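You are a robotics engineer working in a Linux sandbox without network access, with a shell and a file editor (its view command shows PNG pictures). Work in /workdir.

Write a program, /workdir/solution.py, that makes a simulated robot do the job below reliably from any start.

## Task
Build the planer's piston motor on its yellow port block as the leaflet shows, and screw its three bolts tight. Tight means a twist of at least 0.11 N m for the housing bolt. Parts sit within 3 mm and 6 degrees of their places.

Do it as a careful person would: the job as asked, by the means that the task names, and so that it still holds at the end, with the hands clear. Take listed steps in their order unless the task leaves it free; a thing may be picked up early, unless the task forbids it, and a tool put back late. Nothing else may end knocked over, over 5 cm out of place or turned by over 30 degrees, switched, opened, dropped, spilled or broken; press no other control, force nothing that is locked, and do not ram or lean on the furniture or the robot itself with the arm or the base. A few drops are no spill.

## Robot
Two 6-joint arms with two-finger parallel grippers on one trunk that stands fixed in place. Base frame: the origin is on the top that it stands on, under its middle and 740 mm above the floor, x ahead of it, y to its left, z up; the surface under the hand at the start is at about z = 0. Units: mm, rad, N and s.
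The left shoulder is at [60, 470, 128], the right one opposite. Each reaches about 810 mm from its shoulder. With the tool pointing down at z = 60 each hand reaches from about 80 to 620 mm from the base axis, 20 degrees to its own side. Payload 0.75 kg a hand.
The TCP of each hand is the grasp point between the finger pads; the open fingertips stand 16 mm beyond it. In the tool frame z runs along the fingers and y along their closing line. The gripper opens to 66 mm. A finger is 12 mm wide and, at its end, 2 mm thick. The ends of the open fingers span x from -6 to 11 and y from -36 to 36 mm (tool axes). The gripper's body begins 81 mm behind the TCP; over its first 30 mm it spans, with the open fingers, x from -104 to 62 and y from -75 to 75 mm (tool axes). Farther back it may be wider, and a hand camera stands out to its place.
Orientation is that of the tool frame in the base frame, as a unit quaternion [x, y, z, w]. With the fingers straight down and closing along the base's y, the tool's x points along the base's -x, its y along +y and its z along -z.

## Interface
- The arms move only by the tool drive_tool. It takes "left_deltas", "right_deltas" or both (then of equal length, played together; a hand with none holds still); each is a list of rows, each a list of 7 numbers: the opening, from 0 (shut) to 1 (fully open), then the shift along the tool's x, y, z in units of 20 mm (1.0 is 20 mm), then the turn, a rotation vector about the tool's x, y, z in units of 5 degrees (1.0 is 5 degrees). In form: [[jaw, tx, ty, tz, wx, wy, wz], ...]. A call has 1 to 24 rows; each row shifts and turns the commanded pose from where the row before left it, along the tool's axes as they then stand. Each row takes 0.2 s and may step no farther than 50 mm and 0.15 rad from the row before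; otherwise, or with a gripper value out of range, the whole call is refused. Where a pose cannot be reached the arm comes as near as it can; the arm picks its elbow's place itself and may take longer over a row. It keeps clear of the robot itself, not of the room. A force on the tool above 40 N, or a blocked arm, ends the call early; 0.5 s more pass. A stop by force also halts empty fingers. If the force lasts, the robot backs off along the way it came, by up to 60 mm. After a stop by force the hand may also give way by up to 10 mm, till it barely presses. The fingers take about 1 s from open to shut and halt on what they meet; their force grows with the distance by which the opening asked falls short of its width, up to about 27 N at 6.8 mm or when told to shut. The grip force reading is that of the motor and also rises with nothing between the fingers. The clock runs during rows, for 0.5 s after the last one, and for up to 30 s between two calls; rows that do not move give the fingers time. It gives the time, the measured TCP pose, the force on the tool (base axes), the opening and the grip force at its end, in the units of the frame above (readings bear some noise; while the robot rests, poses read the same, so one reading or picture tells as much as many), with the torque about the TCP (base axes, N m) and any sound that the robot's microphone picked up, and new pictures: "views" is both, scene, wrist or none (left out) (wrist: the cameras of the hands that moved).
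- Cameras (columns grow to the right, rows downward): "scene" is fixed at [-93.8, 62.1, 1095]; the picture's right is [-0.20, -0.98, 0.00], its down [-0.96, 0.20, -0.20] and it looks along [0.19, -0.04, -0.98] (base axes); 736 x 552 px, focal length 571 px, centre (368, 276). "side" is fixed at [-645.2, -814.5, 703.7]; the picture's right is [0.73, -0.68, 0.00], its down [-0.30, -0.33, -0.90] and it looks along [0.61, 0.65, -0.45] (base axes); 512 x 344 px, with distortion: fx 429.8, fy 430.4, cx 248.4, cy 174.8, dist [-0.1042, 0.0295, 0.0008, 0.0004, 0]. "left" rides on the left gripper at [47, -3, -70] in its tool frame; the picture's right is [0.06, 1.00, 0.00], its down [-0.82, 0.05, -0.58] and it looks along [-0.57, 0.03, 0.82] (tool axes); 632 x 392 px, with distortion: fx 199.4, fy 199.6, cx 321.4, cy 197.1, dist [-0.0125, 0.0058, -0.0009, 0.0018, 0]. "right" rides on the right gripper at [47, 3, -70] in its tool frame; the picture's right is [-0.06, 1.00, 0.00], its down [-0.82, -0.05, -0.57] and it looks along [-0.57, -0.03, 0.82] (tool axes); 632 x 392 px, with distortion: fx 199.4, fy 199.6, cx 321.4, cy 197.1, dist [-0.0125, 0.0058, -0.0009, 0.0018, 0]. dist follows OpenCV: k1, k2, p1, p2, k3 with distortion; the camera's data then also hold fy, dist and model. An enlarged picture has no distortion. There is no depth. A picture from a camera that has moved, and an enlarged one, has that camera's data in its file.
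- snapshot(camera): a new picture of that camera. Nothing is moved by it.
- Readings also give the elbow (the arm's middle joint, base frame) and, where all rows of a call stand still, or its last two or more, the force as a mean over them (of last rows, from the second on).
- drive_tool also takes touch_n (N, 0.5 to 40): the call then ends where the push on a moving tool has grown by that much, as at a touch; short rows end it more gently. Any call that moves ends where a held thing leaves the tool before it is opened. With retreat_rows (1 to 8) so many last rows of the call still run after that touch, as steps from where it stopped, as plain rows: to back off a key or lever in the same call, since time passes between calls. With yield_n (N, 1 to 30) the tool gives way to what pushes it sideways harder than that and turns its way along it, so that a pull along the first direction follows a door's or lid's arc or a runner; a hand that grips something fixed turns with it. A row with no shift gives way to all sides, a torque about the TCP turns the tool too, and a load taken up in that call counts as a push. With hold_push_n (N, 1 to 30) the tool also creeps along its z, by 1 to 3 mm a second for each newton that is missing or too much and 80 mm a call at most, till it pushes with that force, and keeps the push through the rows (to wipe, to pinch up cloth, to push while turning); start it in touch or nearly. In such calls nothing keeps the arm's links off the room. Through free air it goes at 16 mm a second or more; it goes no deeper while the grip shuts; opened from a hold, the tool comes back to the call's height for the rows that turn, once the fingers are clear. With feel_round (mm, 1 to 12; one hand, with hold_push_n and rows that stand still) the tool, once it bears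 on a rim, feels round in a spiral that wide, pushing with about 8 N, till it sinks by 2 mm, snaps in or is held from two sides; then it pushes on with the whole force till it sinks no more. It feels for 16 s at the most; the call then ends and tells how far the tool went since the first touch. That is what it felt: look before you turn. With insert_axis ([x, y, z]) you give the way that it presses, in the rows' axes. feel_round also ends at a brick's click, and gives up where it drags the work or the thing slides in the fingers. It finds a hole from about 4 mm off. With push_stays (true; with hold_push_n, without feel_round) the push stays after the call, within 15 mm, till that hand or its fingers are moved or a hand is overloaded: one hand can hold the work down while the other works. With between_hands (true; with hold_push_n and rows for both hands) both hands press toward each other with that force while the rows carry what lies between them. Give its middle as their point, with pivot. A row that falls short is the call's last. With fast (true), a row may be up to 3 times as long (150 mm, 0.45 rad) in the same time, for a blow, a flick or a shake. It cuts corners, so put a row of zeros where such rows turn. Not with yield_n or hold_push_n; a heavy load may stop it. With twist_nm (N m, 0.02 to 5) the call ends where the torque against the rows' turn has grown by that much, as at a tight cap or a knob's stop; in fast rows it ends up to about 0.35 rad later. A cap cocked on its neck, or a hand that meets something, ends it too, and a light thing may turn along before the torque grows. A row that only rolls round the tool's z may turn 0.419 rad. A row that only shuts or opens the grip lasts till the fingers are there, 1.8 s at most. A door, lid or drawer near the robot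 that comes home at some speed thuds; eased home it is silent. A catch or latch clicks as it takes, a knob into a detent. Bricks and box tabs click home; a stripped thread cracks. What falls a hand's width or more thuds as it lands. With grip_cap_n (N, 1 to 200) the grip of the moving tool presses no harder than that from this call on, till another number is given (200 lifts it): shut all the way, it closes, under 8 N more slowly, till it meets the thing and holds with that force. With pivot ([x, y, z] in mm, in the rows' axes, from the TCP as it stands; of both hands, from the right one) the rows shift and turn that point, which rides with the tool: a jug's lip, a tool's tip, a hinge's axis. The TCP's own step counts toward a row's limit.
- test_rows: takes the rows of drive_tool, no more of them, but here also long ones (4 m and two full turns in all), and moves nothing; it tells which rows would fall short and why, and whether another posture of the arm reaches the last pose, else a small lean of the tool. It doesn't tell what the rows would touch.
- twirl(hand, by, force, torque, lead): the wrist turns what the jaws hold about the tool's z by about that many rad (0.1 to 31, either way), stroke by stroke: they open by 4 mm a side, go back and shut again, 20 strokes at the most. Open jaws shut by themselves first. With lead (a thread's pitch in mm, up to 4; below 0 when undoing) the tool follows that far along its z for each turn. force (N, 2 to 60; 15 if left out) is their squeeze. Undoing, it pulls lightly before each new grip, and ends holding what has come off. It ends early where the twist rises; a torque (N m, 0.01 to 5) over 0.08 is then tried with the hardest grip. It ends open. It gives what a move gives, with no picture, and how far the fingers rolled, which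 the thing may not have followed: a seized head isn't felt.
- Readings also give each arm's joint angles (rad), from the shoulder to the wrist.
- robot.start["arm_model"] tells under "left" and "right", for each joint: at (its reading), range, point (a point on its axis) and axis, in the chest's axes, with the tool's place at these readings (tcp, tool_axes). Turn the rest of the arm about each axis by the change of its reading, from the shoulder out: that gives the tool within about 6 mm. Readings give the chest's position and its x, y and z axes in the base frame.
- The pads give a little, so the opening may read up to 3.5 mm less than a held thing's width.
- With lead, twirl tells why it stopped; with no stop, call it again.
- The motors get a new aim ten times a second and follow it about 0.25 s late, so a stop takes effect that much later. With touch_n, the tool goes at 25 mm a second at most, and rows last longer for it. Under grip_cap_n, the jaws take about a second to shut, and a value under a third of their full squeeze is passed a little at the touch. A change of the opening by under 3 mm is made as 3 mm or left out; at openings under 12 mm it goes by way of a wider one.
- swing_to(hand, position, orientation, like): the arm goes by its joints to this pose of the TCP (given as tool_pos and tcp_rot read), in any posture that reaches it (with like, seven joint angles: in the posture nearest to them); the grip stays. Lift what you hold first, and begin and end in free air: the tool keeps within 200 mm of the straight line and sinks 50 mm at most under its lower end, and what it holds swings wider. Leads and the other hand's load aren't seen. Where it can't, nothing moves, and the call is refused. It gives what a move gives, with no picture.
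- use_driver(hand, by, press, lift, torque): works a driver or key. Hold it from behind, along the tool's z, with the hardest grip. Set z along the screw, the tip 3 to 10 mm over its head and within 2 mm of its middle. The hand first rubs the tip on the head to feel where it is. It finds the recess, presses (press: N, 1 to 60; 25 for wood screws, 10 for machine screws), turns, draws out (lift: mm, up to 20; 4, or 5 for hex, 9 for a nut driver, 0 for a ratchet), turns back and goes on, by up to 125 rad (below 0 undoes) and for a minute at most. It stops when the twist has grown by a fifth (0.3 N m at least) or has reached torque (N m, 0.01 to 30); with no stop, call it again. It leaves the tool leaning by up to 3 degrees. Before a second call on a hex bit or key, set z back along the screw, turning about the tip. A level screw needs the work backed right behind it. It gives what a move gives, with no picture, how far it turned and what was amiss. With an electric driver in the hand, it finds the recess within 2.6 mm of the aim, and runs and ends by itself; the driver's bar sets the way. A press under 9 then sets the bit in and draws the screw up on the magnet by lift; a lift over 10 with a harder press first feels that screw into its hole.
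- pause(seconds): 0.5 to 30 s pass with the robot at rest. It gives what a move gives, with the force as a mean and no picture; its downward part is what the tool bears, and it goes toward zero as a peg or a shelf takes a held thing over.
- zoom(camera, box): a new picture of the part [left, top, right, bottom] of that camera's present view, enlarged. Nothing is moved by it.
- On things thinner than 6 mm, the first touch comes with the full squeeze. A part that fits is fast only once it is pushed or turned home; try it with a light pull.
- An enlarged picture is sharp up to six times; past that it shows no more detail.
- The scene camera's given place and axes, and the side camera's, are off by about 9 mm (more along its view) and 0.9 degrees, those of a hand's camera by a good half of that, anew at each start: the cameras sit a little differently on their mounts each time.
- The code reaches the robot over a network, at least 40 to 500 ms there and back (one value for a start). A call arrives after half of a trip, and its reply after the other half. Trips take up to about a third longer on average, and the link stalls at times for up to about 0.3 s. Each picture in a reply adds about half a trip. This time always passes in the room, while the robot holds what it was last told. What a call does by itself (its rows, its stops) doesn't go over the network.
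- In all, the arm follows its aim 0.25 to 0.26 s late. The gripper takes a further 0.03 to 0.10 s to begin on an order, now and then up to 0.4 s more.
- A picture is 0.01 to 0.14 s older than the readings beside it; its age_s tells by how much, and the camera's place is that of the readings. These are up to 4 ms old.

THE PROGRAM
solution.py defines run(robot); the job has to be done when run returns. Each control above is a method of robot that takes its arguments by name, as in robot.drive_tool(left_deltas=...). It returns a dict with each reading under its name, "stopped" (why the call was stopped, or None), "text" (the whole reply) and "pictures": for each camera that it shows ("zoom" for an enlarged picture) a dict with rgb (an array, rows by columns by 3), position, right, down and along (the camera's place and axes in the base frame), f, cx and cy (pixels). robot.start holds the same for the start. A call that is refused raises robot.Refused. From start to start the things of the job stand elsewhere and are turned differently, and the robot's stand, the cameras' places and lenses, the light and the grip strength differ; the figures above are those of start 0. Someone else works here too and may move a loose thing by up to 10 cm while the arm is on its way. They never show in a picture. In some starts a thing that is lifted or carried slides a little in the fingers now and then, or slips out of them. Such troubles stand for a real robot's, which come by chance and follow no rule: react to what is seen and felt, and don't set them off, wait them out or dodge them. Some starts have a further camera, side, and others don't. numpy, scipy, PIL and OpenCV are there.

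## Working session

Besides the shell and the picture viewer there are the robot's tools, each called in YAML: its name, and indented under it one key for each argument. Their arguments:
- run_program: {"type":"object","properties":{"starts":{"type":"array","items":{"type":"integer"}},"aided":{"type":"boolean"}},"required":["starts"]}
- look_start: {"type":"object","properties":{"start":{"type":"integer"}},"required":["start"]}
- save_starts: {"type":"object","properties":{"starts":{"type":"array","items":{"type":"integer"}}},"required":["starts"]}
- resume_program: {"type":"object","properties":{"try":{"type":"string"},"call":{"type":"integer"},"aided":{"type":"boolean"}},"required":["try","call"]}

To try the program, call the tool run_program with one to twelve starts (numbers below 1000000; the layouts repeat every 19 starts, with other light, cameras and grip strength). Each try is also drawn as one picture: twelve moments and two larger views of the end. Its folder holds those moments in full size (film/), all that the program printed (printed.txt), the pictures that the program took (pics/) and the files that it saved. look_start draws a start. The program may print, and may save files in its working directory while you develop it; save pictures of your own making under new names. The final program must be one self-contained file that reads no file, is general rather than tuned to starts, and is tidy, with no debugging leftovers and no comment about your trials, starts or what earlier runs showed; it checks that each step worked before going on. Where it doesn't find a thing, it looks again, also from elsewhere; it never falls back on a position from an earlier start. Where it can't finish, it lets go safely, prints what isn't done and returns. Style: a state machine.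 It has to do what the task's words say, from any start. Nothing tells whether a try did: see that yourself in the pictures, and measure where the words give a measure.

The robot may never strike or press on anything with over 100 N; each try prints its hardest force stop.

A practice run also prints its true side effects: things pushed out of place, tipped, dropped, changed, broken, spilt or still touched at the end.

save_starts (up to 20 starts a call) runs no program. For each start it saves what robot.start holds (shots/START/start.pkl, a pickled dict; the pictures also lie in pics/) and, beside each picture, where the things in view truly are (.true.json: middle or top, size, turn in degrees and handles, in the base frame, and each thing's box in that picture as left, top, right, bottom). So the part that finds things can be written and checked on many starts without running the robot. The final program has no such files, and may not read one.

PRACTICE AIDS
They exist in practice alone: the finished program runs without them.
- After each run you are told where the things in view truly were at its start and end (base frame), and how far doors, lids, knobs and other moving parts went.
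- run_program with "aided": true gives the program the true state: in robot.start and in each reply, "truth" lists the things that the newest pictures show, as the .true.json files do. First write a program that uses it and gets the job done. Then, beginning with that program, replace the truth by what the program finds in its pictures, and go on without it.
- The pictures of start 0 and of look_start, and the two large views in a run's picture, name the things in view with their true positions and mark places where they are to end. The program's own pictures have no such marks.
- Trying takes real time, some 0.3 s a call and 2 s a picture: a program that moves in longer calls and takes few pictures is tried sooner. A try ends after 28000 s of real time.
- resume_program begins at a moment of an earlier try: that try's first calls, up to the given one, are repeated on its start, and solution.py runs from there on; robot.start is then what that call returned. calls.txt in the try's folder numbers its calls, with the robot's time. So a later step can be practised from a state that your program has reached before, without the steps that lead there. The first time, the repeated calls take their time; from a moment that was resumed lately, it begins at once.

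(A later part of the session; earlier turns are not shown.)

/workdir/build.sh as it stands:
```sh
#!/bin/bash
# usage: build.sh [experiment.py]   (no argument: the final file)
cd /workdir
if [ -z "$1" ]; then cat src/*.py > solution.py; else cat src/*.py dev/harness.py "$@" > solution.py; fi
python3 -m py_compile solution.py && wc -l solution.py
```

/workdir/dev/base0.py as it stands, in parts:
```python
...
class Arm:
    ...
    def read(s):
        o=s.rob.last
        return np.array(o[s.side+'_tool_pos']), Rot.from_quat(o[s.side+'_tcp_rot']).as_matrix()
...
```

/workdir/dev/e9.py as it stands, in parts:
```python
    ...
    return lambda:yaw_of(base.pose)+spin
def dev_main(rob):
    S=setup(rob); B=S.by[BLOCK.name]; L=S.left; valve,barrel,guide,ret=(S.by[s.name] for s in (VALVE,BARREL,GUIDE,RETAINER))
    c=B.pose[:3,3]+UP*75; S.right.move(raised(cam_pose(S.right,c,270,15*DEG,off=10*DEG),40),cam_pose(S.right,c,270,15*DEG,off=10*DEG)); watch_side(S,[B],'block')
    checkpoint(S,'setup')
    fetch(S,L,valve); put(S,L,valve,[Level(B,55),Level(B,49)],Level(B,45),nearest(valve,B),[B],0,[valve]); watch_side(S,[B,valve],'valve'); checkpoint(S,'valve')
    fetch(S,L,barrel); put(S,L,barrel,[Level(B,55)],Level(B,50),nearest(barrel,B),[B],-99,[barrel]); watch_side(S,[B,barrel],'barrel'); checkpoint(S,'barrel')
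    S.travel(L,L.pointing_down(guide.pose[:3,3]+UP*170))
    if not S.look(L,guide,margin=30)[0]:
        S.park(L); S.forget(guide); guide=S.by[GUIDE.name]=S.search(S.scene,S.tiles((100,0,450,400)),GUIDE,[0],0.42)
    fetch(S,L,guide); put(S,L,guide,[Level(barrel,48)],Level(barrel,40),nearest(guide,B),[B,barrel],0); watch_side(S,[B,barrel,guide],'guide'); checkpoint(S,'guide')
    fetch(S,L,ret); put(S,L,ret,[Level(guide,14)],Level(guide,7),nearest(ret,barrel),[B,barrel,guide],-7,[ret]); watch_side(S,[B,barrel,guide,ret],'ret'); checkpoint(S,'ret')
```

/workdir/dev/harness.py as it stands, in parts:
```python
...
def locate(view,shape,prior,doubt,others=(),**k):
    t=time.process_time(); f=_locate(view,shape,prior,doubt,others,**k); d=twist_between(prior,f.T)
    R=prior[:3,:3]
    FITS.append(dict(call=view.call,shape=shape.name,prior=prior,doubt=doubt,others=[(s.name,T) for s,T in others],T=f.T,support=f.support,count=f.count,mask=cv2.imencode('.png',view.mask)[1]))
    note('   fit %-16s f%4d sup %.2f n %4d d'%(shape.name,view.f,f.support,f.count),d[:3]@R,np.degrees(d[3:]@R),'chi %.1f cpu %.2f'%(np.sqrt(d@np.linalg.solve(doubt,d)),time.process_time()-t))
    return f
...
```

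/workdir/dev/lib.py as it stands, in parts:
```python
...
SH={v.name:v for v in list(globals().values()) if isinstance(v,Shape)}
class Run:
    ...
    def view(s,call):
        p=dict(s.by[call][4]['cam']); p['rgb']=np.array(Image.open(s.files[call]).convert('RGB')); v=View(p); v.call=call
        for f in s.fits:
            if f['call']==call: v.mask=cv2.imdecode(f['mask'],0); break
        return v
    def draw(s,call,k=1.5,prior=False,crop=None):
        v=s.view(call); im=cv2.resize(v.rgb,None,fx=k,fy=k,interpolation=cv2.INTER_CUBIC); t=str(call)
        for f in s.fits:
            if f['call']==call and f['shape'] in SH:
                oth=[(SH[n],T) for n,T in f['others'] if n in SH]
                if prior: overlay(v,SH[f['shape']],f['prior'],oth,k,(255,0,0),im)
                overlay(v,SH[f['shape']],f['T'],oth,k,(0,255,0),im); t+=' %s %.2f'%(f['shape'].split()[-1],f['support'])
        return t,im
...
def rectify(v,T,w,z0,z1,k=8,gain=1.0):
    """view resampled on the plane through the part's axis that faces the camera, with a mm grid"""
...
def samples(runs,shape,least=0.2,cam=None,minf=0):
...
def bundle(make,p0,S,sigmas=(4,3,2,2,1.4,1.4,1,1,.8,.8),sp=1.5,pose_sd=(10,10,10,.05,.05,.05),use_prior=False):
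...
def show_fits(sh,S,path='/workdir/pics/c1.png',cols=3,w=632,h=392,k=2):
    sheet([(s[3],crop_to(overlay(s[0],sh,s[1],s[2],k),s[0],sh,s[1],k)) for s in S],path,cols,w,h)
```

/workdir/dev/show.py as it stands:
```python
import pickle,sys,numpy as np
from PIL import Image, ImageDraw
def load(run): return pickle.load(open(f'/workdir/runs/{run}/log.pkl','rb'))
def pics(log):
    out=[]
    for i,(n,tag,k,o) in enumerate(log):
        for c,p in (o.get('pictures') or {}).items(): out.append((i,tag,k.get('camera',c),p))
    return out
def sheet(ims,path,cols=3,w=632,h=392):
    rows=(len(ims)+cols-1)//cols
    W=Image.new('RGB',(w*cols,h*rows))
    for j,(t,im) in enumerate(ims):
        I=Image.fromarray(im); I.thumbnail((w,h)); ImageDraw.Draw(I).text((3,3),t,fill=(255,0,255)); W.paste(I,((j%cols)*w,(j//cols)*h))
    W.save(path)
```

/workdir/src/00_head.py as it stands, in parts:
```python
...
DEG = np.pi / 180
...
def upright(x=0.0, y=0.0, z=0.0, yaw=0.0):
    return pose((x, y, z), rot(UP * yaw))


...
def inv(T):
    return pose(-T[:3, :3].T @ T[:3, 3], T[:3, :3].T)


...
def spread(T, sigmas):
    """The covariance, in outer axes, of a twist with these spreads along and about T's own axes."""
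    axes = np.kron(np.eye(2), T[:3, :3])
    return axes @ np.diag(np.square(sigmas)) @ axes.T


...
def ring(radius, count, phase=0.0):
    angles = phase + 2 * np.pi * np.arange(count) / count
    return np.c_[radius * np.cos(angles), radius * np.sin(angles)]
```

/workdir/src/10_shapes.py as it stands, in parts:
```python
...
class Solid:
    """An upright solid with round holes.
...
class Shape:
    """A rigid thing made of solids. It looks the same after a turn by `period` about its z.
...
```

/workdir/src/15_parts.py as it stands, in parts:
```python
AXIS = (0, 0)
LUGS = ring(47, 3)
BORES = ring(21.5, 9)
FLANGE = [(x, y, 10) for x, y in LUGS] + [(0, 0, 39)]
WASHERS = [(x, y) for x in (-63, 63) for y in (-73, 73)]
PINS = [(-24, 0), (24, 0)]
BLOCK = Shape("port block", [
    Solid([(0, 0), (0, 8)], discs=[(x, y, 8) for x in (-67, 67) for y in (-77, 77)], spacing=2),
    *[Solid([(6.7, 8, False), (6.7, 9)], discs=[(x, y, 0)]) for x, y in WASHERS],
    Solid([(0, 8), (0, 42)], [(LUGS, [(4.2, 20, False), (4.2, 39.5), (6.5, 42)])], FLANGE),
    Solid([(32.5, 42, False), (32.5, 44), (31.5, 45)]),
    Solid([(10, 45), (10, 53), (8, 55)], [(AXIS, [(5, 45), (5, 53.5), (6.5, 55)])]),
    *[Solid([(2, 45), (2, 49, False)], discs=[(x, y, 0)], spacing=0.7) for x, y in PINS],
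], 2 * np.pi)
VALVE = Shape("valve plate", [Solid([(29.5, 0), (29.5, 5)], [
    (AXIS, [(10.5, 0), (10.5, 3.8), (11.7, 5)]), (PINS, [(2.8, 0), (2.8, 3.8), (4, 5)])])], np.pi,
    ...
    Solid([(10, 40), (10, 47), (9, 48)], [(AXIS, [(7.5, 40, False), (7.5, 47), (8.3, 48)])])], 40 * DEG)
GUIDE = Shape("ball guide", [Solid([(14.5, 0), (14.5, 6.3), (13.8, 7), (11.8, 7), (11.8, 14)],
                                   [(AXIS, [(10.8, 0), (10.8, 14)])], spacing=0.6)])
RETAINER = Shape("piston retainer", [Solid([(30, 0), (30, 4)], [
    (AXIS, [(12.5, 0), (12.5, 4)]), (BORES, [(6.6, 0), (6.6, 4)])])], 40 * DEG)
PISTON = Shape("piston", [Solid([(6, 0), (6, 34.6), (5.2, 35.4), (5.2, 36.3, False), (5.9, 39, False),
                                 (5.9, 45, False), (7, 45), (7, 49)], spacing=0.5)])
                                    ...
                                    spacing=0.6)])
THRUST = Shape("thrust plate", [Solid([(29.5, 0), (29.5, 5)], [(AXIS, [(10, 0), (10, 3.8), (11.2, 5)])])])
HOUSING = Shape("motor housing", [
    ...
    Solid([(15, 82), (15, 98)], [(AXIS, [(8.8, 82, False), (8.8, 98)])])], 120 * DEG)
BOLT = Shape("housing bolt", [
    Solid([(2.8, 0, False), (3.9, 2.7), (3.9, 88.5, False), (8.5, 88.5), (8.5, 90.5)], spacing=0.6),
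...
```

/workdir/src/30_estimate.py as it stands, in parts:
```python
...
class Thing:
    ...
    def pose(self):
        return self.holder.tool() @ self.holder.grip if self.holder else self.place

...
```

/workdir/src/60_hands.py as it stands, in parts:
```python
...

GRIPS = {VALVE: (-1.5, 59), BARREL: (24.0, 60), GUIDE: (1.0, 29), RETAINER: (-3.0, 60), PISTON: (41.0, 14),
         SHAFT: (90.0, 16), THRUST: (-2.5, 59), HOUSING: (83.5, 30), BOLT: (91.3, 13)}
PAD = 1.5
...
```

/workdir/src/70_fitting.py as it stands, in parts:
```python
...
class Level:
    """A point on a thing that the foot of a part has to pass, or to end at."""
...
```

View /workdir/pics/c1.png

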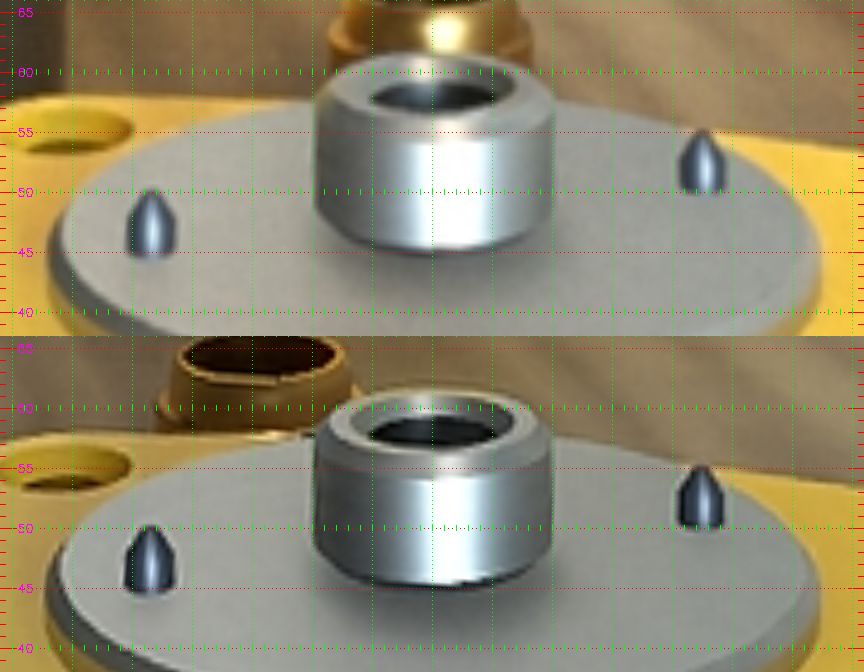

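```bash
cd /workdir && python3 - <<'E'
s=open('src/15_parts.py').read()
a=s.index('BLOCK = Shape'); b=s.index('VALVE = Shape')
s=s[:a]+'''BLOCK = Shape("port block", [
    Solid([(0, 0), (0, 10)], discs=[(x, y, 8) for x in (-67, 67) for y in (-77, 77)], spacing=2),
    *[Solid([(6.85, 10, False), (6.85, 11.3)], discs=[(x, y, 0)]) for x, y in WASHERS],
    Solid([(0, 10), (0, 44)], [(LUGS, [(4.1, 20, False), (4.1, 41.8), (6.4, 44)])], FLANGE),
    Solid([(32, 44), (32, 46.8), (30.8, 48)]),
    Solid([(10, 48), (10, 57.5), (8.5, 59)], [(AXIS, [(5.4, 48, False), (5.4, 57.5), (6.85, 59)])]),
    *[Solid([(2, 48), (2, 51, False), (0.5, 53, False)], discs=[(x, y, 0)], spacing=0.7) for x, y in PINS],
], 2 * np.pi)
'''+s[b:]
s=s.replace('[(0, 0, 39)]','[(0, 0, 40)]')
open('src/15_parts.py','w').write(s)
E
cd dev && cat > d3.py <<'E'
from lib import *
def housing(rb,rl,z1,z2,lr,cr,rh,zh,rc,rbo,zb,ri):
    return Shape("motor housing", [
    Solid([(rb, 0), (rb, z1, False)]),
    *[Solid([(rl, 0), (rl, z1, False)], discs=[(x, y, 0)]) for x, y in LUGS],
    Solid([(0, z1), (0, z2)], [(LUGS, [(rh, z1, False), (rh, zh), (rc, z2)])], [(x, y, lr) for x, y in LUGS] + [(0, 0, cr)]),
    Solid([(rbo, z2), (rbo, 98)], [(AXIS, [(ri, z2, False), (ri, zb)])])], 120 * DEG)
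S=samples(['013_start1'],'motor housing',0.15); print([s[3] for s in S])
sh,p=bundle(housing,dict(rb=38,rl=9,z1=74,z2=82,lr=10,cr=40,rh=4.5,zh=80.5,rc=6,rbo=15,zb=98,ri=8.8),S,sigmas=(3,3,2,2,1.4,1.4,1,1,.8,.8),sp=1.5)
show_fits(sh,[S[i] for i in (0,2,-2,-1)],cols=2)
E
python3 d3.py
```

```text
['0131:87', '0131:89', '0131:92', '0131:94', '0131:96', '0131:98', '0131:100', '0131:102']
rb=36.35(0.09) rl=9.94(0.05) z1=70.87(0.13) z2=79.96(0.14) lr=9.81(0.05) cr=39.85(0.05) rh=4.51(0.05) zh=79.62(0.52) rc=4.50(0.05) rbo=15.21(0.04) zb=98.07(0.16) ri=8.76(0.05)
 support [0.78 0.75 0.73 0.72 0.71 0.77 0.56 0.53]
```

View /workdir/pics/c1.png

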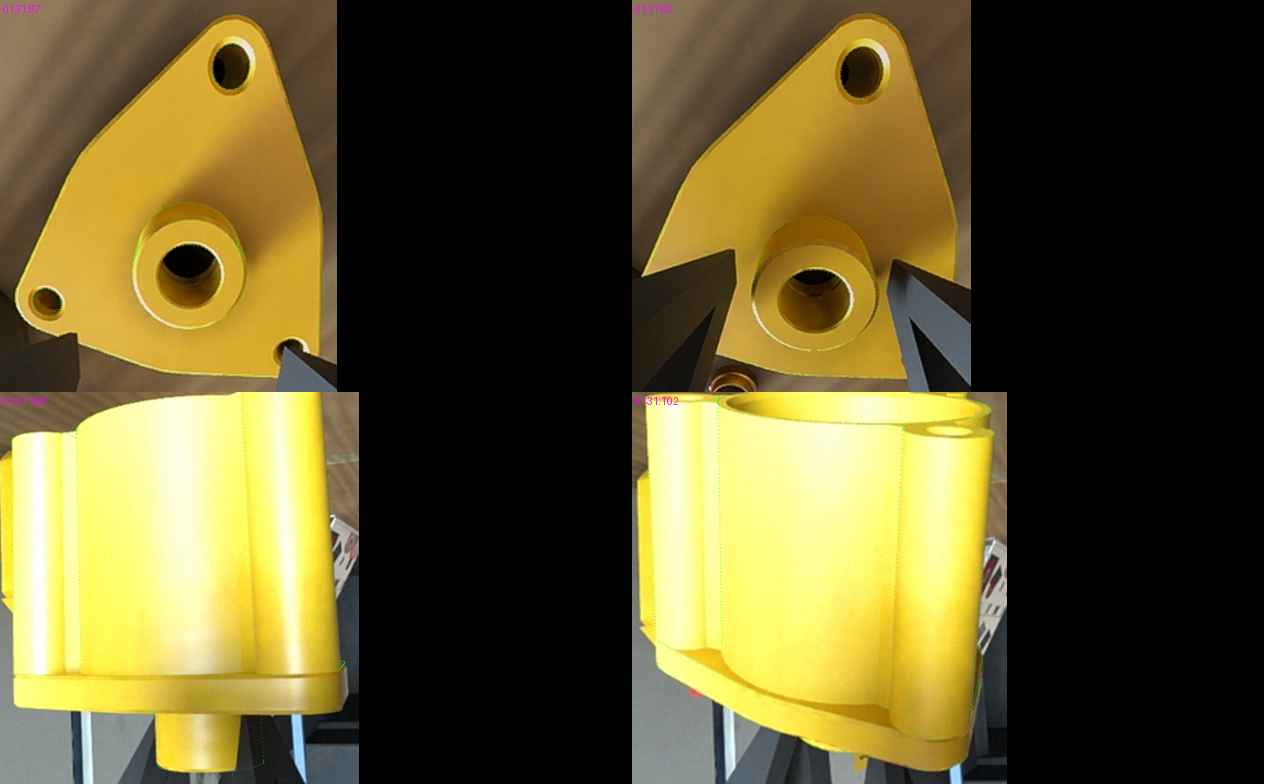

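```bash
cd /workdir/dev && cat > d3.py <<'E'
from lib import *
def housing(rb,z1,z2,lr,cr,rh,zh,rc,rbo,rbo1,zbo,ri,ri1,zi):
    return Shape("motor housing", [
    Solid([(rb, 0), (rb, z1, False)]),
    *[Solid([(10, 0), (10, z1, False)], discs=[(x, y, 0)]) for x, y in LUGS],
    Solid([(0, z1), (0, z2)], [(LUGS, [(rh, z1, False), (rh, zh), (rc, z2)])], [(x, y, lr) for x, y in LUGS] + [(0, 0, cr)]),
    Solid([(rbo, z2), (rbo, 98)], [(AXIS, [(ri, z2, False), (ri, 98)])])], 120 * DEG)
S=samples(['013_start1'],'motor housing',0.15)
sh,p=bundle(housing,dict(rb=36.4,z1=71,z2=80,lr=10,cr=40,rh=4.5,zh=78.8,rc=5.8,rbo=15,rbo1=14.5,zbo=97.5,ri=8.6,ri1=9,zi=97.5),S,sigmas=(1.4,1.4,1,1,.8,.8),sp=.5)
def barrel(R,rb,rb1,zb,rn,rn1,zn,ri,ri1,zi,zt,pc):
    return Shape("cylinder barrel", [
    Solid([(R, 0), (R, zt)], [(ring(pc,9), [(rb, 5, False), (rb, zb), (rb1, zt)])]),
    Solid([(rn, zt), (rn, zn), (rn1, 48)], [(AXIS, [(ri, zt, False), (ri, zi), (ri1, 48)])])], 40 * DEG)
S=samples(['013_start0'],'cylinder barrel',0.15); print(len(S))
sh,p=bundle(barrel,dict(R=30,rb=6.4,rb1=7.2,zb=39.2,rn=10,rn1=9,zn=47,ri=7.5,ri1=8.3,zi=47,zt=40,pc=21.5),S,sigmas=(2,2,1.4,1.4,1,1,.8,.8),sp=.7)
show_fits(sh,[S[i] for i in (1,2,-2,-1)],cols=2)
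def valve(rh,zh,rc,px,rp,rp1,zp,a,b):
    return Shape("valve plate", [Solid([(29.5, 0), (29.5, 5)], [
    (AXIS, [(rh, 0), (rh, zh), (rc, 5)]), ([(-px,0),(px,0)], [(rp, 0), (rp, zp), (rp1, 5)])])], np.pi,
    [(radius, 5, (middle - 45) * DEG, (middle + 45) * DEG) for radius in (a, b) for middle in (90, 270)])
S=samples(['013_start0','015_start2'],'valve plate',0.3)[:14]; print(len(S))
sh,p=bundle(valve,dict(rh=10.5,zh=3.8,rc=11.7,px=24,rp=2.8,rp1=4,zp=3.8,a=18.7,b=24.3),S,sigmas=(3,2,2,1.4,1.4,1,1,.8,.8),sp=.7)
def ret(rh,rb,pc):
    return Shape("piston retainer", [Solid([(30, 0), (30, 4)], [(AXIS, [(rh, 0), (rh, 4)]), (ring(pc,9), [(rb, 0), (rb, 4)])])], 40 * DEG)
S=samples(['013_start1'],'piston retainer',0.3); print(len(S))
sh,p=bundle(ret,dict(rh=12.5,rb=6.6,pc=21.5),S,sigmas=(3,2,2,1.4,1.4,1,1,.8,.8),sp=.7)
def thr(rh,zh,rc):
    return Shape("thrust plate", [Solid([(29.5, 0), (29.5, 5)], [(AXIS, [(rh, 0), (rh, zh), (rc, 5)])])])
S=samples(['013_start1'],'thrust plate',0.15); print(len(S))
sh,p=bundle(thr,dict(rh=10,zh=3.8,rc=11.2),S,sigmas=(3,2,2,1.4,1.4,1,1,.8,.8),sp=.7)
E
python3 d3.py
```

```text
rb=36.33(0.08) z1=71.55(0.15) z2=79.98(0.17) lr=9.75(0.05) cr=39.81(0.05) rh=4.52(0.05) zh=78.97(0.34) rc=5.82(0.04) rbo=15.12(0.04) rbo1=14.50(0.50) zbo=97.50(0.50) ri=8.77(0.05) ri1=9.00(0.50) zi=97.50(0.50)
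 support [0.74 0.75 0.73 0.74 0.72 0.77 0.51 0.41]
8
R=29.93(0.06) rb=6.21(0.02) rb1=7.04(0.02) zb=39.15(0.06) rn=10.00(0.03) rn1=9.12(0.04) zn=47.16(0.07) ri=7.30(0.03) ri1=8.30(0.04) zi=47.09(0.09) zt=40.06(0.05) pc=21.57(0.04)
 support [0.62 0.72 0.68 0.7  0.71 0.73 0.67 0.68]
14
rh=10.47(0.02) zh=3.77(0.05) rc=11.67(0.02) px=24.28(0.03) rp=2.70(0.03) rp1=3.91(0.02) zp=3.70(0.09) a=19.23(0.02) b=24.18(0.02)
 support [0.69 0.64 0.64 0.64 0.57 0.59 0.45 0.49 0.7  0.64 0.63 0.64 0.57 0.62]
8
rh=13.16(0.02) rb=6.65(0.01) pc=21.76(0.02)
 support [0.68 0.64 0.63 0.63 0.65 0.64 0.51 0.41]
8
rh=10.05(0.03) zh=3.86(0.07) rc=11.27(0.02)
 support [0.68 0.55 0.54 0.53 0.55 0.6  0.4  0.48]
```

View /workdir/pics/c1.png

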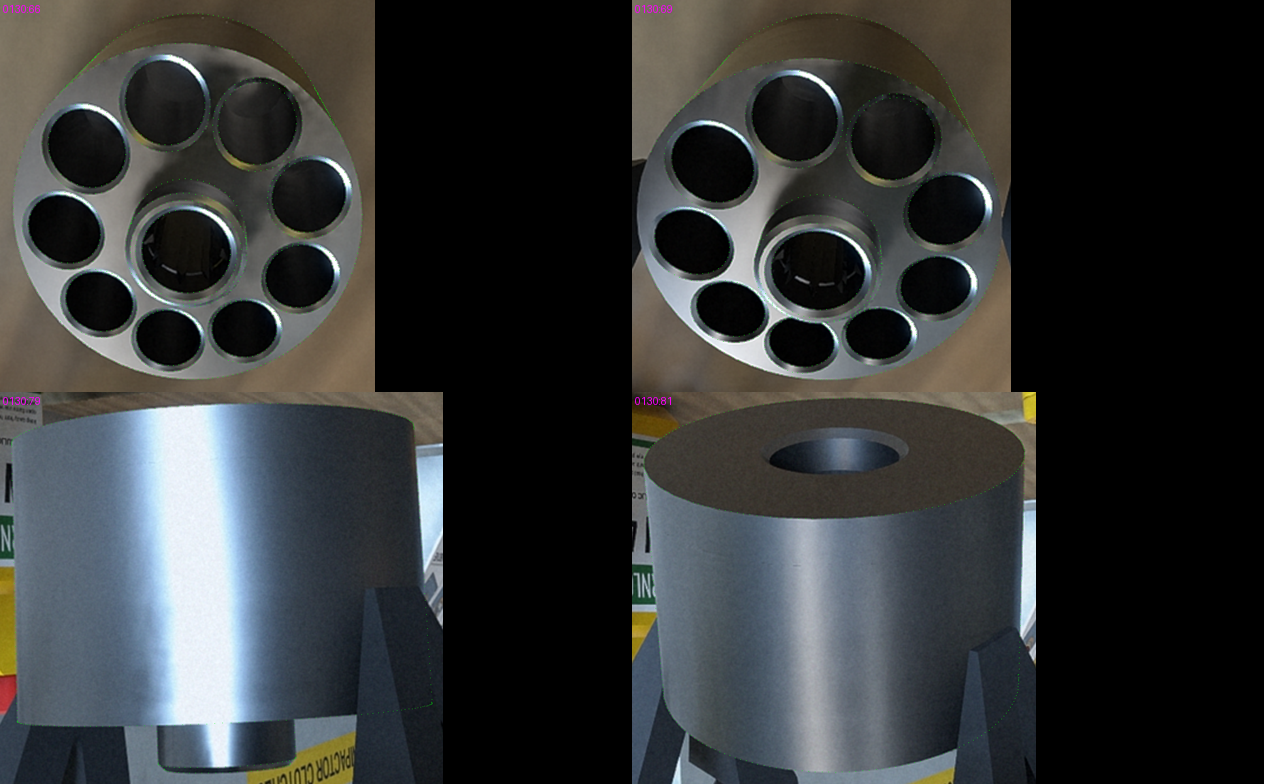

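```bash
cd /workdir && python3 - <<'E'
s=open('src/15_parts.py').read()
a=s.index('VALVE = Shape'); b=s.index('GUIDE = Shape')
s=s[:a]+'''VALVE = Shape("valve plate", [Solid([(29.5, 0), (29.5, 4.65, False), (29.15, 5)], [
    (AXIS, [(10.35, 0), (10.35, 3.8), (11.55, 5)]), (PINS, [(2.65, 0), (2.65, 3.8), (3.85, 5)])])], np.pi,
    [(radius, 5, (middle - 45) * DEG, (middle + 45) * DEG) for radius in (19, 23.9) for middle in (90, 270)])
BARREL = Shape("cylinder barrel", [
    Solid([(30, 0), (30, 39.8, False), (29.8, 40)], [(BORES, [(6.2, 5, False), (6.2, 39.2), (7, 40)])]),
    Solid([(10, 40), (10, 47.1), (9.1, 48)], [(AXIS, [(7.3, 40, False), (7.3, 47), (8.3, 48)])])], 40 * DEG)
'''+s[b:]
a=s.index('RETAINER = Shape'); b=s.index('PISTON = Shape')
s=s[:a]+'''RETAINER = Shape("piston retainer", [Solid([(30, 0), (30, 3.65, False), (29.65, 4)], [
    (AXIS, [(13, 0), (13, 4)]), (BORES, [(6.57, 0), (6.57, 4)])])], 40 * DEG)
'''+s[b:]
a=s.index('THRUST = Shape'); b=s.index('BOLT = Shape')
s=s[:a]+'''THRUST = Shape("thrust plate", [Solid([(29.5, 0), (29.5, 4.65, False), (29.15, 5)],
                                      [(AXIS, [(9.95, 0), (9.95, 3.8), (11.15, 5)])])])
HOUSING = Shape("motor housing", [
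    Solid([(36.4, 0), (36.4, 72, False)]),
    *[Solid([(10, 0), (10, 72, False)], discs=[(x, y, 0)]) for x, y in LUGS],
    Solid([(0, 72), (0, 79.8, False), (-0.2, 80)], [(LUGS, [(4.5, 72, False), (4.5, 78.8), (5.8, 80)])], FLANGE),
    Solid([(15.1, 80), (15.1, 98)], [(AXIS, [(8.8, 80, False), (8.8, 98)])])], 120 * DEG)
'''+s[b:]
open('src/15_parts.py','w').write(s)
s=open('src/60_hands.py').read()
s=s.replace('VALVE: (-1.5, 59)','VALVE: (1.2, 59)').replace('RETAINER: (-3.0, 60)','RETAINER: (-2.0, 60)').replace('THRUST: (-2.5, 59)','THRUST: (-1.5, 59)').replace('HOUSING: (83.5, 30)','HOUSING: (82.0, 30)')
open('src/60_hands.py','w').write(s)
s=open('dev/e9.py').read()
s=s[s.index('def dev_main'):].replace('[Level(B,55),Level(B,49)],Level(B,45)','[Level(B,59),Level(B,53)],Level(B,48)').replace('[Level(B,55)],Level(B,50)','[Level(B,59)],Level(B,53)')
open('dev/e9.py','w').write(s)
E
./build.sh dev/setup5.py dev/helpers.py dev/e9.py
```

```text
1171 solution.py
```

run_program:
  starts: [1,2]

```text
start 1: the program ran to its end; ended at 270 s after 149 calls; force stops 0; side effects: none; picture: runs/018_start1/film.png
truly, at the start (base frame, mm): valve plate middle [75.0, 145.0, 16.0], turned -70.0 degrees; cylinder barrel middle [180.0, 167.0, 24.0], turned -102.0 degrees; ball guide middle [262.0, 170.0, 7.0], turned -65.0 degrees; piston retainer middle [75.0, 235.0, 15.0], turned -90.0 degrees; motor piston middle [59.0, -169.0, 29.0], turned -90.0 degrees; motor piston middle [59.0, -215.0, 29.0], turned -90.0 degrees; motor piston middle [59.0, -261.0, 29.0], turned -90.0 degrees; motor piston middle [105.0, -169.0, 29.0], turned -90.0 degrees; motor piston middle [105.0, -215.0, 29.0], turned -90.0 degrees; motor piston middle [105.0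, -261.0, 29.0], turned -90.0 degrees; motor piston middle [151.0, -169.0, 29.0], turned -90.0 degrees; motor piston middle [151.0, -215.0, 29.0], turned -90.0 degrees; motor piston middle [151.0, -261.0, 29.0], turned -90.0 degrees; drive shaft middle [250.0, -166.0, 58.0], turned -90.0 degrees; thrust plate middle [75.0, 325.0, 16.0], turned -90.0 degrees; motor housing middle [226.0, 285.0, 49.0], turned -89.0 degrees
truly, at the end (base frame, mm): valve plate middle [210.0, 0.0, 51.0], turned -90.0 degrees; cylinder barrel middle [210.0, 0.0, 77.0], turned -90.0 degrees; ball guide middle [210.0, -1.0, 100.0], turned -66.0 degrees; piston retainer middle [210.0, -1.0, 103.0], turned -89.0 degrees; motor piston middle [59.0, -169.0, 29.0], turned -90.0 degrees; motor piston middle [59.0, -215.0, 29.0], turned -90.0 degrees; motor piston middle [59.0, -261.0, 29.0], turned -90.0 degrees; motor piston middle [105.0, -169.0, 29.0], turned -90.0 degrees; motor piston middle [105.0, -215.0, 29.0], turned -90.0 degrees; motor piston middle [105.0, -261.0, 29.0], turned -90.0 degrees; motor piston middle [151.0, -169.0, 29.0], turned -90.0 degrees; motor piston middle [151.0, -215.0, 29.0], turned -90.0 degrees; motor piston middle [151.0, -261.0, 29.0], turned -90.0 degrees; drive shaft middle [250.0, -166.0, 58.0], turned -90.0 degrees; thrust plate middle [75.0, 325.0, 16.0], turned -90.0 degrees; motor housing middle [226.0, 285.0, 49.0], turned -89.0 degrees
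calls 149 wall 274 cpu 64

start 2: the program ran to its end; ended at 116 s after 48 calls; force stops 0; side effects: none; picture: runs/018_start2/film.png
truly, at the start (base frame, mm): valve plate middle [75.0, 145.0, 16.0], turned -70.0 degrees; cylinder barrel middle [161.0, 146.0, 24.0], turned -96.0 degrees; ball guide middle [236.0, 163.0, 7.0], turned -112.0 degrees; piston retainer middle [75.0, 235.0, 15.0], turned -90.0 degrees; motor piston middle [59.0, -169.0, 29.0], turned -90.0 degrees; motor piston middle [59.0, -215.0, 29.0], turned -90.0 degrees; motor piston middle [59.0, -261.0, 29.0], turned -90.0 degrees; motor piston middle [105.0, -169.0, 29.0], turned -90.0 degrees; motor piston middle [105.0, -215.0, 29.0], turned -90.0 degrees; motor piston middle [105.0, -261.0, 29.0], turned -90.0 degrees; motor piston middle [151.0, -169.0, 29.0], turned -90.0 degrees; motor piston middle [151.0, -215.0, 29.0], turned -90.0 degrees; motor piston middle [151.0, -261.0, 29.0], turned -90.0 degrees; drive shaft middle [250.0, -166.0, 58.0], turned -90.0 degrees; thrust plate middle [75.0, 325.0, 16.0], turned -90.0 degrees; motor housing middle [286.0, 265.0, 49.0], turned -102.0 degrees
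truly, at the end (base frame, mm): valve plate middle [76.0, 144.0, 16.0], turned -69.0 degrees; cylinder barrel middle [161.0, 146.0, 24.0], turned -96.0 degrees; ball guide middle [236.0, 163.0, 7.0], turned -112.0 degrees; piston retainer middle [75.0, 235.0, 15.0], turned -90.0 degrees; motor piston middle [59.0, -169.0, 29.0], turned -90.0 degrees; motor piston middle [59.0, -215.0, 29.0], turned -90.0 degrees; motor piston middle [59.0, -261.0, 29.0], turned -90.0 degrees; motor piston middle [105.0, -169.0, 29.0], turned -90.0 degrees; motor piston middle [105.0, -215.0, 29.0], turned -90.0 degrees; motor piston middle [105.0, -261.0, 29.0], turned -90.0 degrees; motor piston middle [151.0, -169.0, 29.0], turned -90.0 degrees; motor piston middle [151.0, -215.0, 29.0], turned -90.0 degrees; motor piston middle [151.0, -261.0, 29.0], turned -90.0 degrees; drive shaft middle [250.0, -166.0, 58.0], turned -90.0 degrees; thrust plate middle [75.0, 325.0, 16.0], turned -90.0 degrees; motor housing middle [286.0, 265.0, 49.0], turned -102.0 degrees
Traceback (most recent call last):
  File "solution.py", line 741, in move
    self.follow(path[1:], free)
    ~~~~~~~~~~~^^^^^^^^^^^^^^^^
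  File "solution.py", line 1106, in follow
    q0=self.joints; _follow(self,path,free); J=self.chain.forward(self.joints)[1]; e=self.joints-path[-1]
                    ~~~~~~~^^^^^^^^^^^^^^^^
  File "solution.py", line 717, in follow
    self.drive(aims + [aims[-1]] * 2 + [aims[-1] - heading * self.play])
    ~~~~~~~~~~^^^^^^^^^^^^^^^^^^^^^^^^^^^^^^^^^^^^^^^^^^^^^^^^^^^^^^^^^^
  File "solution.py", line 705, in drive
    raise Trouble(reply["stopped"])
<run_path>.Trouble: stopped in row 7 (left hand): the held thing left the tool; the commanded pose is now the measured one
calls 48 wall 114 cpu 52
```

```bash
cd /workdir && for s in 1 2; do grep -E "GRASPED|enter|seat|PLACED|Trouble" runs/018_start$s/notes.txt | cut -c1-150 | head -50; done
```

```text
[47] GRASPED valve plate 58.1 [ 1.99  0.06 19.21] [  -0.17    0.4  -107.46]
[54] enter -7.365603613828185 [-0.39 -0.16 -7.37] [-1.3  0.8 -2. ]
[57] enter -5.027778634764381 [ 0.17 -0.12 -5.03] [-0.3 -0.1 -0.5]
[58] seat valve plate floor -0.5527587083626955 [ 0.12 -0.14 -0.08] [ 0.4 -0.9 -2.1]
[59] seat [ 0.32 -0.09  0.08] grip [ 2.01  0.05 19.1 ]
[63] PLACED valve plate [ 0.34 -0.03 48.1 ] -0.008920353441610808 0.12967177816367076
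[74] GRASPED cylinder barrel 59.5 [ 1.55  0.11 42.28] [ -0.08  -0.11 -96.55]
[80] enter -5.7870677563849 [-0.14 -0.16 -5.79] [-1.   0.3 -4.6]
[81] seat cylinder barrel floor -3 [ 0.03 -0.45  0.12] [-0.9  2.4 -5.3]
[82] seat [-0.04 -0.25  0.2 ] grip [ 1.63  0.13 42.18]
[86] PLACED cylinder barrel [ 0.04 -0.29 53.26] 0.03854178988114165 0.19551783792136926
[105] GRASPED ball guide 27.5 [ 2.18  0.23 21.02] [ -0.13   1.96 -28.34]
[112] enter -4.048725785887598 [ 0.72 -1.18 -4.05] [ 3.  -3.7  2.2]
[113] seat ball guide floor -2.3492615810660666 [ 1.08 -0.86 -2.52] [ 0.8  1.6 -1. ]
[114] seat [ 0.99 -0.77 -2.28] grip [ 2.34  0.22 20.81]
[118] PLACED ball guide [ 1.35 -1.04 88.47] 0.3648986807716301 0.46093746741126956
[131] GRASPED piston retainer 59.2 [ 1.89  0.1  16.73] [  0.2    0.22 -86.03]
[142] enter -3.190703287813932 [-0.13 -0.11 -3.19] [-0.5 -1.6  8.6]
[143] seat piston retainer floor -3 [-0.1  -0.31  3.41] [-2.2  5.   1.9]
[144] seat [-0.35  0.04  3.98] grip [ 0.45  0.03 17.92]
[148] PLACED piston retainer [ 0.5  -1.38 99.22] 0.4188244504276153 0.41746106945653055
[47] GRASPED valve plate 58.1 [ 1.84 -0.03 20.23] [  -0.17    0.66 -152.86]
    raise Trouble(reply["stopped"])
<run_path>.Trouble: stopped in row 7 (left hand): the held thing left the tool; the commanded pose is now the measured one
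```

```bash
cd /workdir && tail -32 runs/018_start2/notes.txt | head -16 | cut -c1-330; cd dev; python3 - <<'E'
from lib import *
r=Run('018_start1')
z=[e[0] for e in r.log if e[1]=='zoom' and e[2]]
print(z)
ims=[(r.by[c][2],np.ascontiguousarray(r.view(c).rgb[::-1,::-1])) for c in z[-2:]]
ims+=[r.draw(c,1) for c in (105,114,118,148)]
sheet(ims,'/workdir/pics/c1.png',2,632,392)
E
```

```text
[40]   mv l n 3 dq [   6   79   59   -2 -131   -1] miss [-1.2 -3.1 -2.3 -0.5  2.8 -3.1] mm [ 0.5 -0.6  1.6] sag [-1 21  6  0  3 -1] play [ 3 20  9  3  3  3] 
[41]    fit valve plate      f 459 sup 0.60 n  646 d [ 0.1  -0.37  0.16] [ 0.02 -0.11 -0.06] chi 0.7 cpu 0.07
[42]   mv l n 1 dq [ 0 16  0  0 -7  0] miss [ 1.6  1.  -0.6 -0.2  0.3  6. ] mm [-0.5 -0.1 -0.2] sag [-1 21  6  0  3 -1] play [ 3 20  9  3  3  3] 
[43]   mv l n 1 dq [ -1  10  15   0 -32  -4] miss [ 1.8 -0.7 -0.8  0.4 -1.5  3.8] mm [-0.7 -0.7  0.4] sag [-1 21  6  0  2 -1] play [ 3 20 10  3  3  3] 
[44]    fit valve plate      f 440 sup 0.61 n  643 d [-0.08 -0.07 -0.07] [-0.   -0.18 -0.  ] chi 0.6 cpu 0.02
[45]   mv l n 1 dq [ 0  0  5 -3 -7  0] miss [ 0.1 -0.6 -1.6 -3.5 -0.2 -0. ] mm [ 0.5 -0.8  0.6] sag [-1 21  5  0  2 -1] play [ 3 20 10  3  3  3] 
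[47]    fit valve plate      f 443 sup 0.63 n  617 d [ 0.18  0.13 -0.06] [ 0.05 -0.05  0.11] chi 0.2 cpu 0.22
[47] GRASPED valve plate 58.1 [ 1.84 -0.03 20.23] [  -0.17    0.66 -152.86]
[48] drive_tool STOPPED stopped in row 7 (left hand): the held thing left the tool; the commanded pose is now the measured one | time: 115.6 left_tool_pos: [74.4, 137.4, 72.4] left_tcp_rot: [0.911, 0.412, 0.008, 0.025] left_force: [0.8, 1.5, 0.5] left_ft_torque: [-0.1, -0.01, 0.01] left_grip_width: 8.0 left_grasp_force: 0.1 left
[48] Traceback (most recent call last):
  File "solution.py", line 1101, in run
    try: dev_main(rob)
         ~~~~~~~~^^^^^
  File "solution.py", line 1165, in dev_main
    fetch(S,L,valve); put(S,L,valve,[Level(B,59),Level(B,53)],Level(B,48),nearest(valve,B),[B],0,[valve]); watch_side(S,[B,valve],'valve'); checkpoint(S,'valve')
    ~~~~~^^^^^^^^^^^
[37, 64, 87, 119, 149]
```

View /workdir/pics/c1.png

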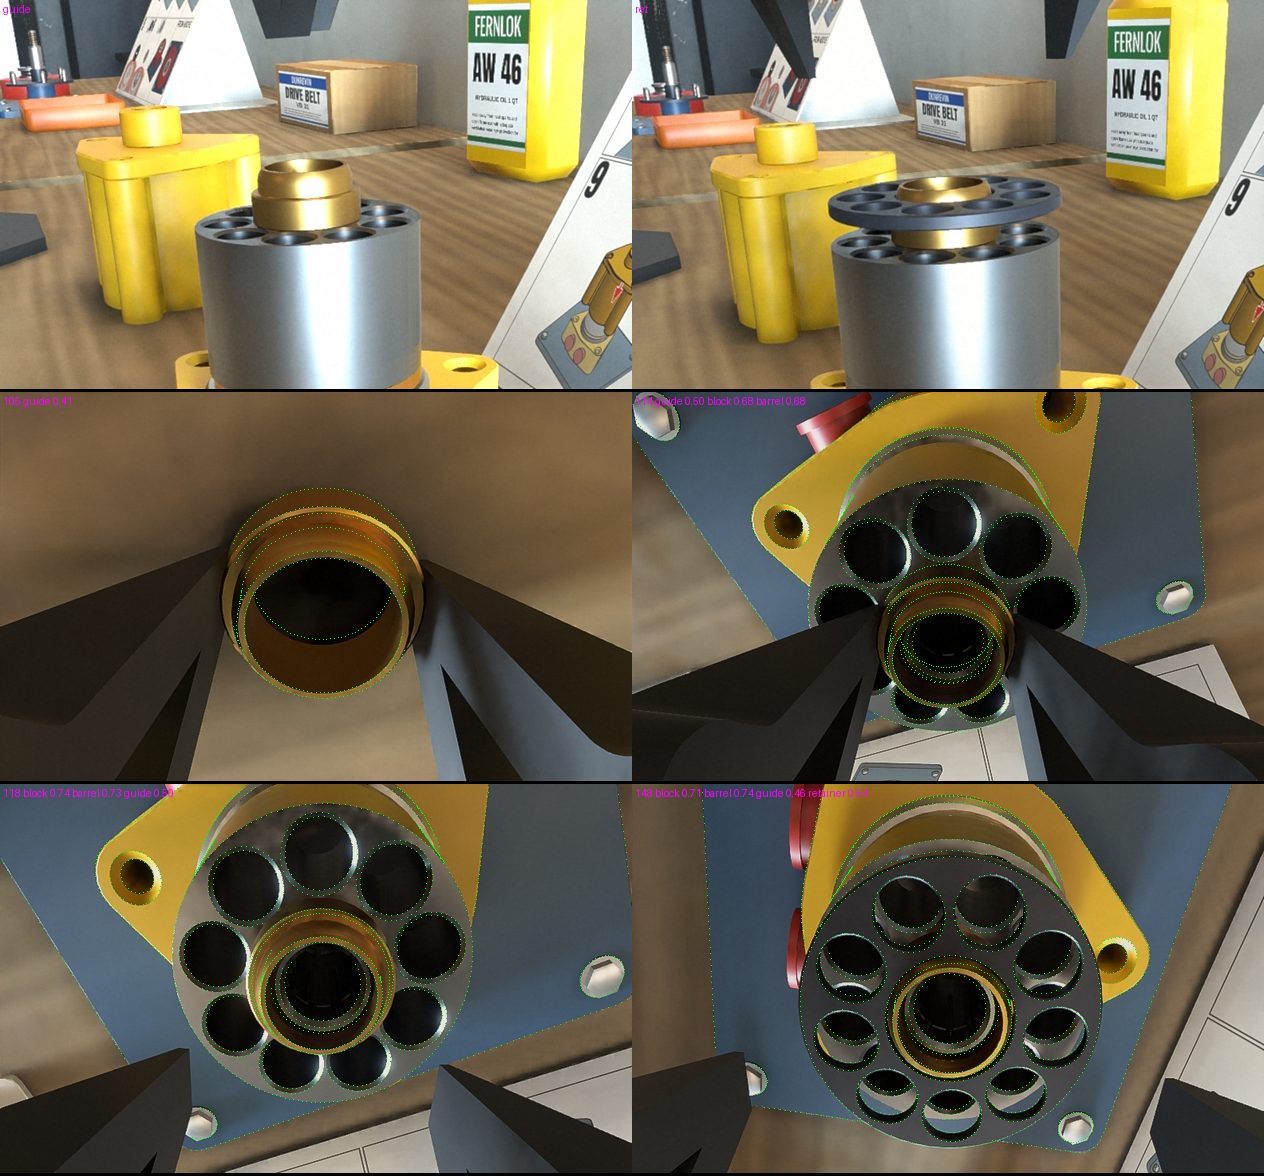

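```bash
cd /workdir/dev; python3 - <<'E'
from lib import *
r=Run('018_start1'); ims=[]
for c in (119,149):
    f=[f for f in r.fits if f['call']==c and f['shape']=='cylinder barrel'][0]; print(f['support'])
    im,d,h=rectify(r.view(c),f['T'],32,34,62,14); print(d,h); ims.append(im)
Image.fromarray(np.vstack(ims)).save('/workdir/pics/c1.png')
E
```

```text
0.16163889995547862
261.90836079257605 94.11109602161527
0.1739088008648624
265.1694027455031 93.7575987162693
```

View /workdir/pics/c1.png

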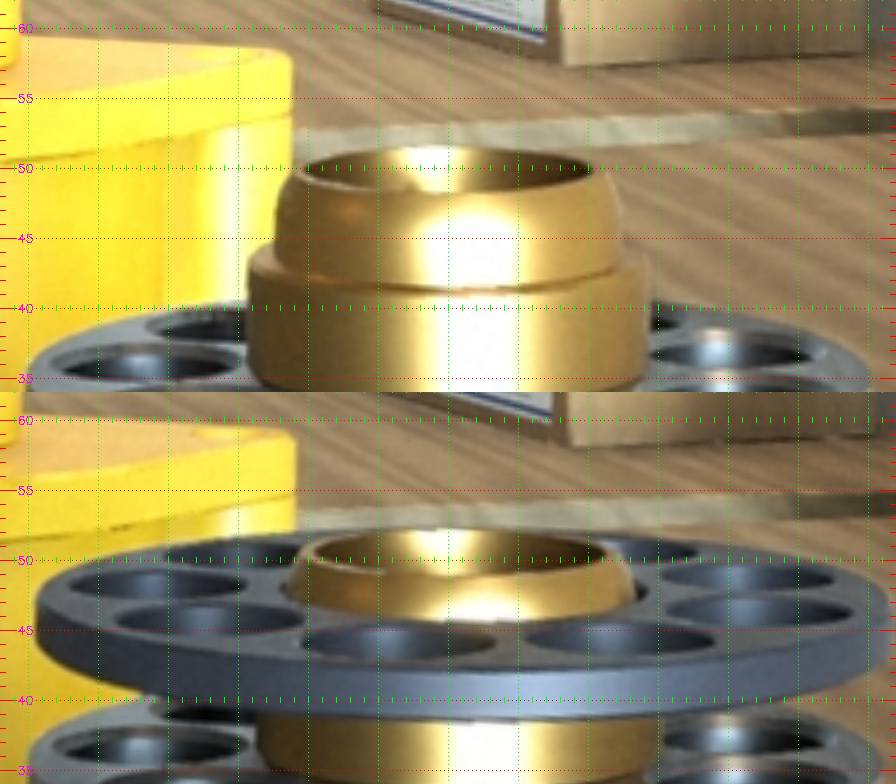

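```bash
cd /workdir/dev && cat > d3.py <<'E'
from lib import *
def guide(z1,r1,z2,r2,z3,r3,r4,ri,ri0):
    return Shape("ball guide", [Solid([(14.5, 0), (14.5, z1), (r1, z2), (r2, z2), (r3,z3,False), (r4, 14)],
                                   [(AXIS, [(ri0, 0), (ri, 14)])], spacing=0.6)])
S=samples(['018_start1'],'ball guide',0.25); print([s[3] for s in S])
for s in S:
    T=s[1]; eye=inv(T)[:3,3]; s[1]=pose(T[:3,3]*0.955,T[:3,:3]); s[2]=[o for o in s[2] if 'retainer' in o[0].name]
S=[s for s in S if not s[2]]
r=Run('018_start1'); f=[f for f in r.fits if f['call']==119 and f['shape']=='cylinder barrel'][0]
S.append([r.view(119),f['T']@upright(z=35.7),[],'side',None])
sh,p=bundle(guide,dict(z1=7.5,r1=14,z2=8,r2=12.45,z3=11,r3=12.3,r4=11,ri=10.3,ri0=10.3),S,sigmas=(4,3,3,2,2,1.4,1.4,1,1,.8,.8),sp=.4,pose_sd=(10,10,10,.003,.003,.003))
show_fits(sh,[S[i] for i in (1,3,-2,-1)],cols=2,k=3)
E
python3 d3.py
```

```text
['0181:89', '0181:91', '0181:93', '0181:96', '0181:105', '0181:108', '0181:111', '0181:114', '0181:118', '0181:119', '0181:134', '0181:138', '0181:144', '0181:148', '0181:149']
z1=7.50(0.40) r1=14.20(0.02) z2=8.09(0.04) r2=12.66(0.02) z3=11.00(0.40) r3=12.30(0.40) r4=10.52(0.02) ri=10.52(0.02) ri0=11.03(0.03)
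 support [0.76 0.63 0.6  0.67 0.68 0.64 0.6  0.59 0.55 0.51 0.52]
```

View /workdir/pics/c1.png

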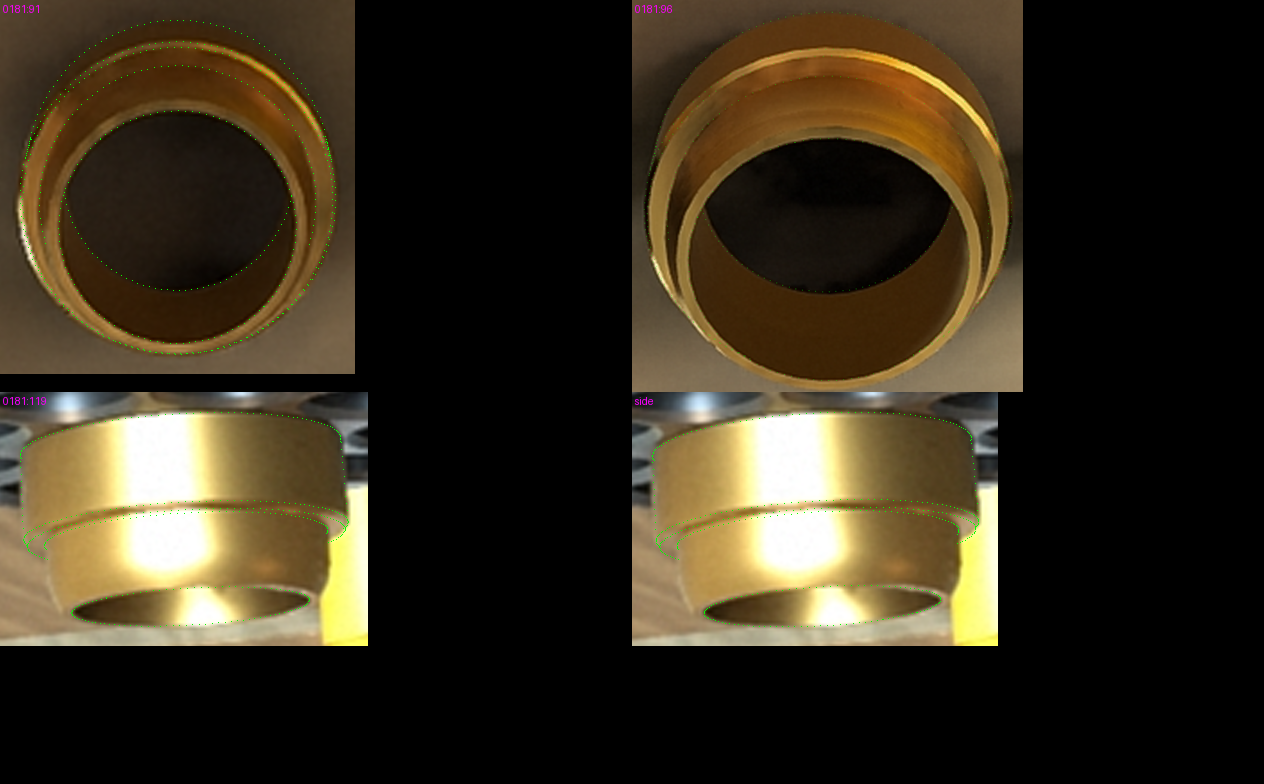

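```bash
cd /workdir && python3 - <<'E'
s=open('src/15_parts.py').read()
a=s.index('GUIDE = Shape'); b=s.index('RETAINER = Shape')
s=s[:a]+'''GUIDE = Shape("ball guide", [Solid([(14.5, 0), (14.5, 7.6), (14.1, 8), (12.55, 8), (12.3, 11, False), (11.2, 14)],
                                   [(AXIS, [(11.3, 0, False), (10.35, 1), (10.35, 14)])], spacing=0.6)])
'''+s[b:]
open('src/15_parts.py','w').write(s)
E
cd dev; python3 - <<'E'
from lib import *
r=Run('018_start1')
for c in (114,118,134,138,148):
    fb=[f for f in r.fits if f['call']==c and f['shape']=='cylinder barrel'][0]; fg=[f for f in r.fits if f['call']==c and f['shape']=='ball guide'][0]
    v=r.view(c); T=fb['T']@upright(z=40)
    f=locate(v,GUIDE,T,spread(T,[1,1,3,.005,.005,.01]),[(SH[n],U) for n,U in fg['others'] if 'ret' in n]); print(c,f.support,(inv(fb['T'])@f.T)[:3,3])
E
```

```text
114 0.5688729358070723 [-0.18 -0.52 39.89]
118 0.5889631432657253 [-0.1  -0.65 38.94]
134 0.5813013986130833 [-0.61 -0.57 39.38]
138 0.6488816948144878 [-0.05 -0.57 39.46]
148 0.44034177556467896 [-0.24 -0.53 39.98]
```

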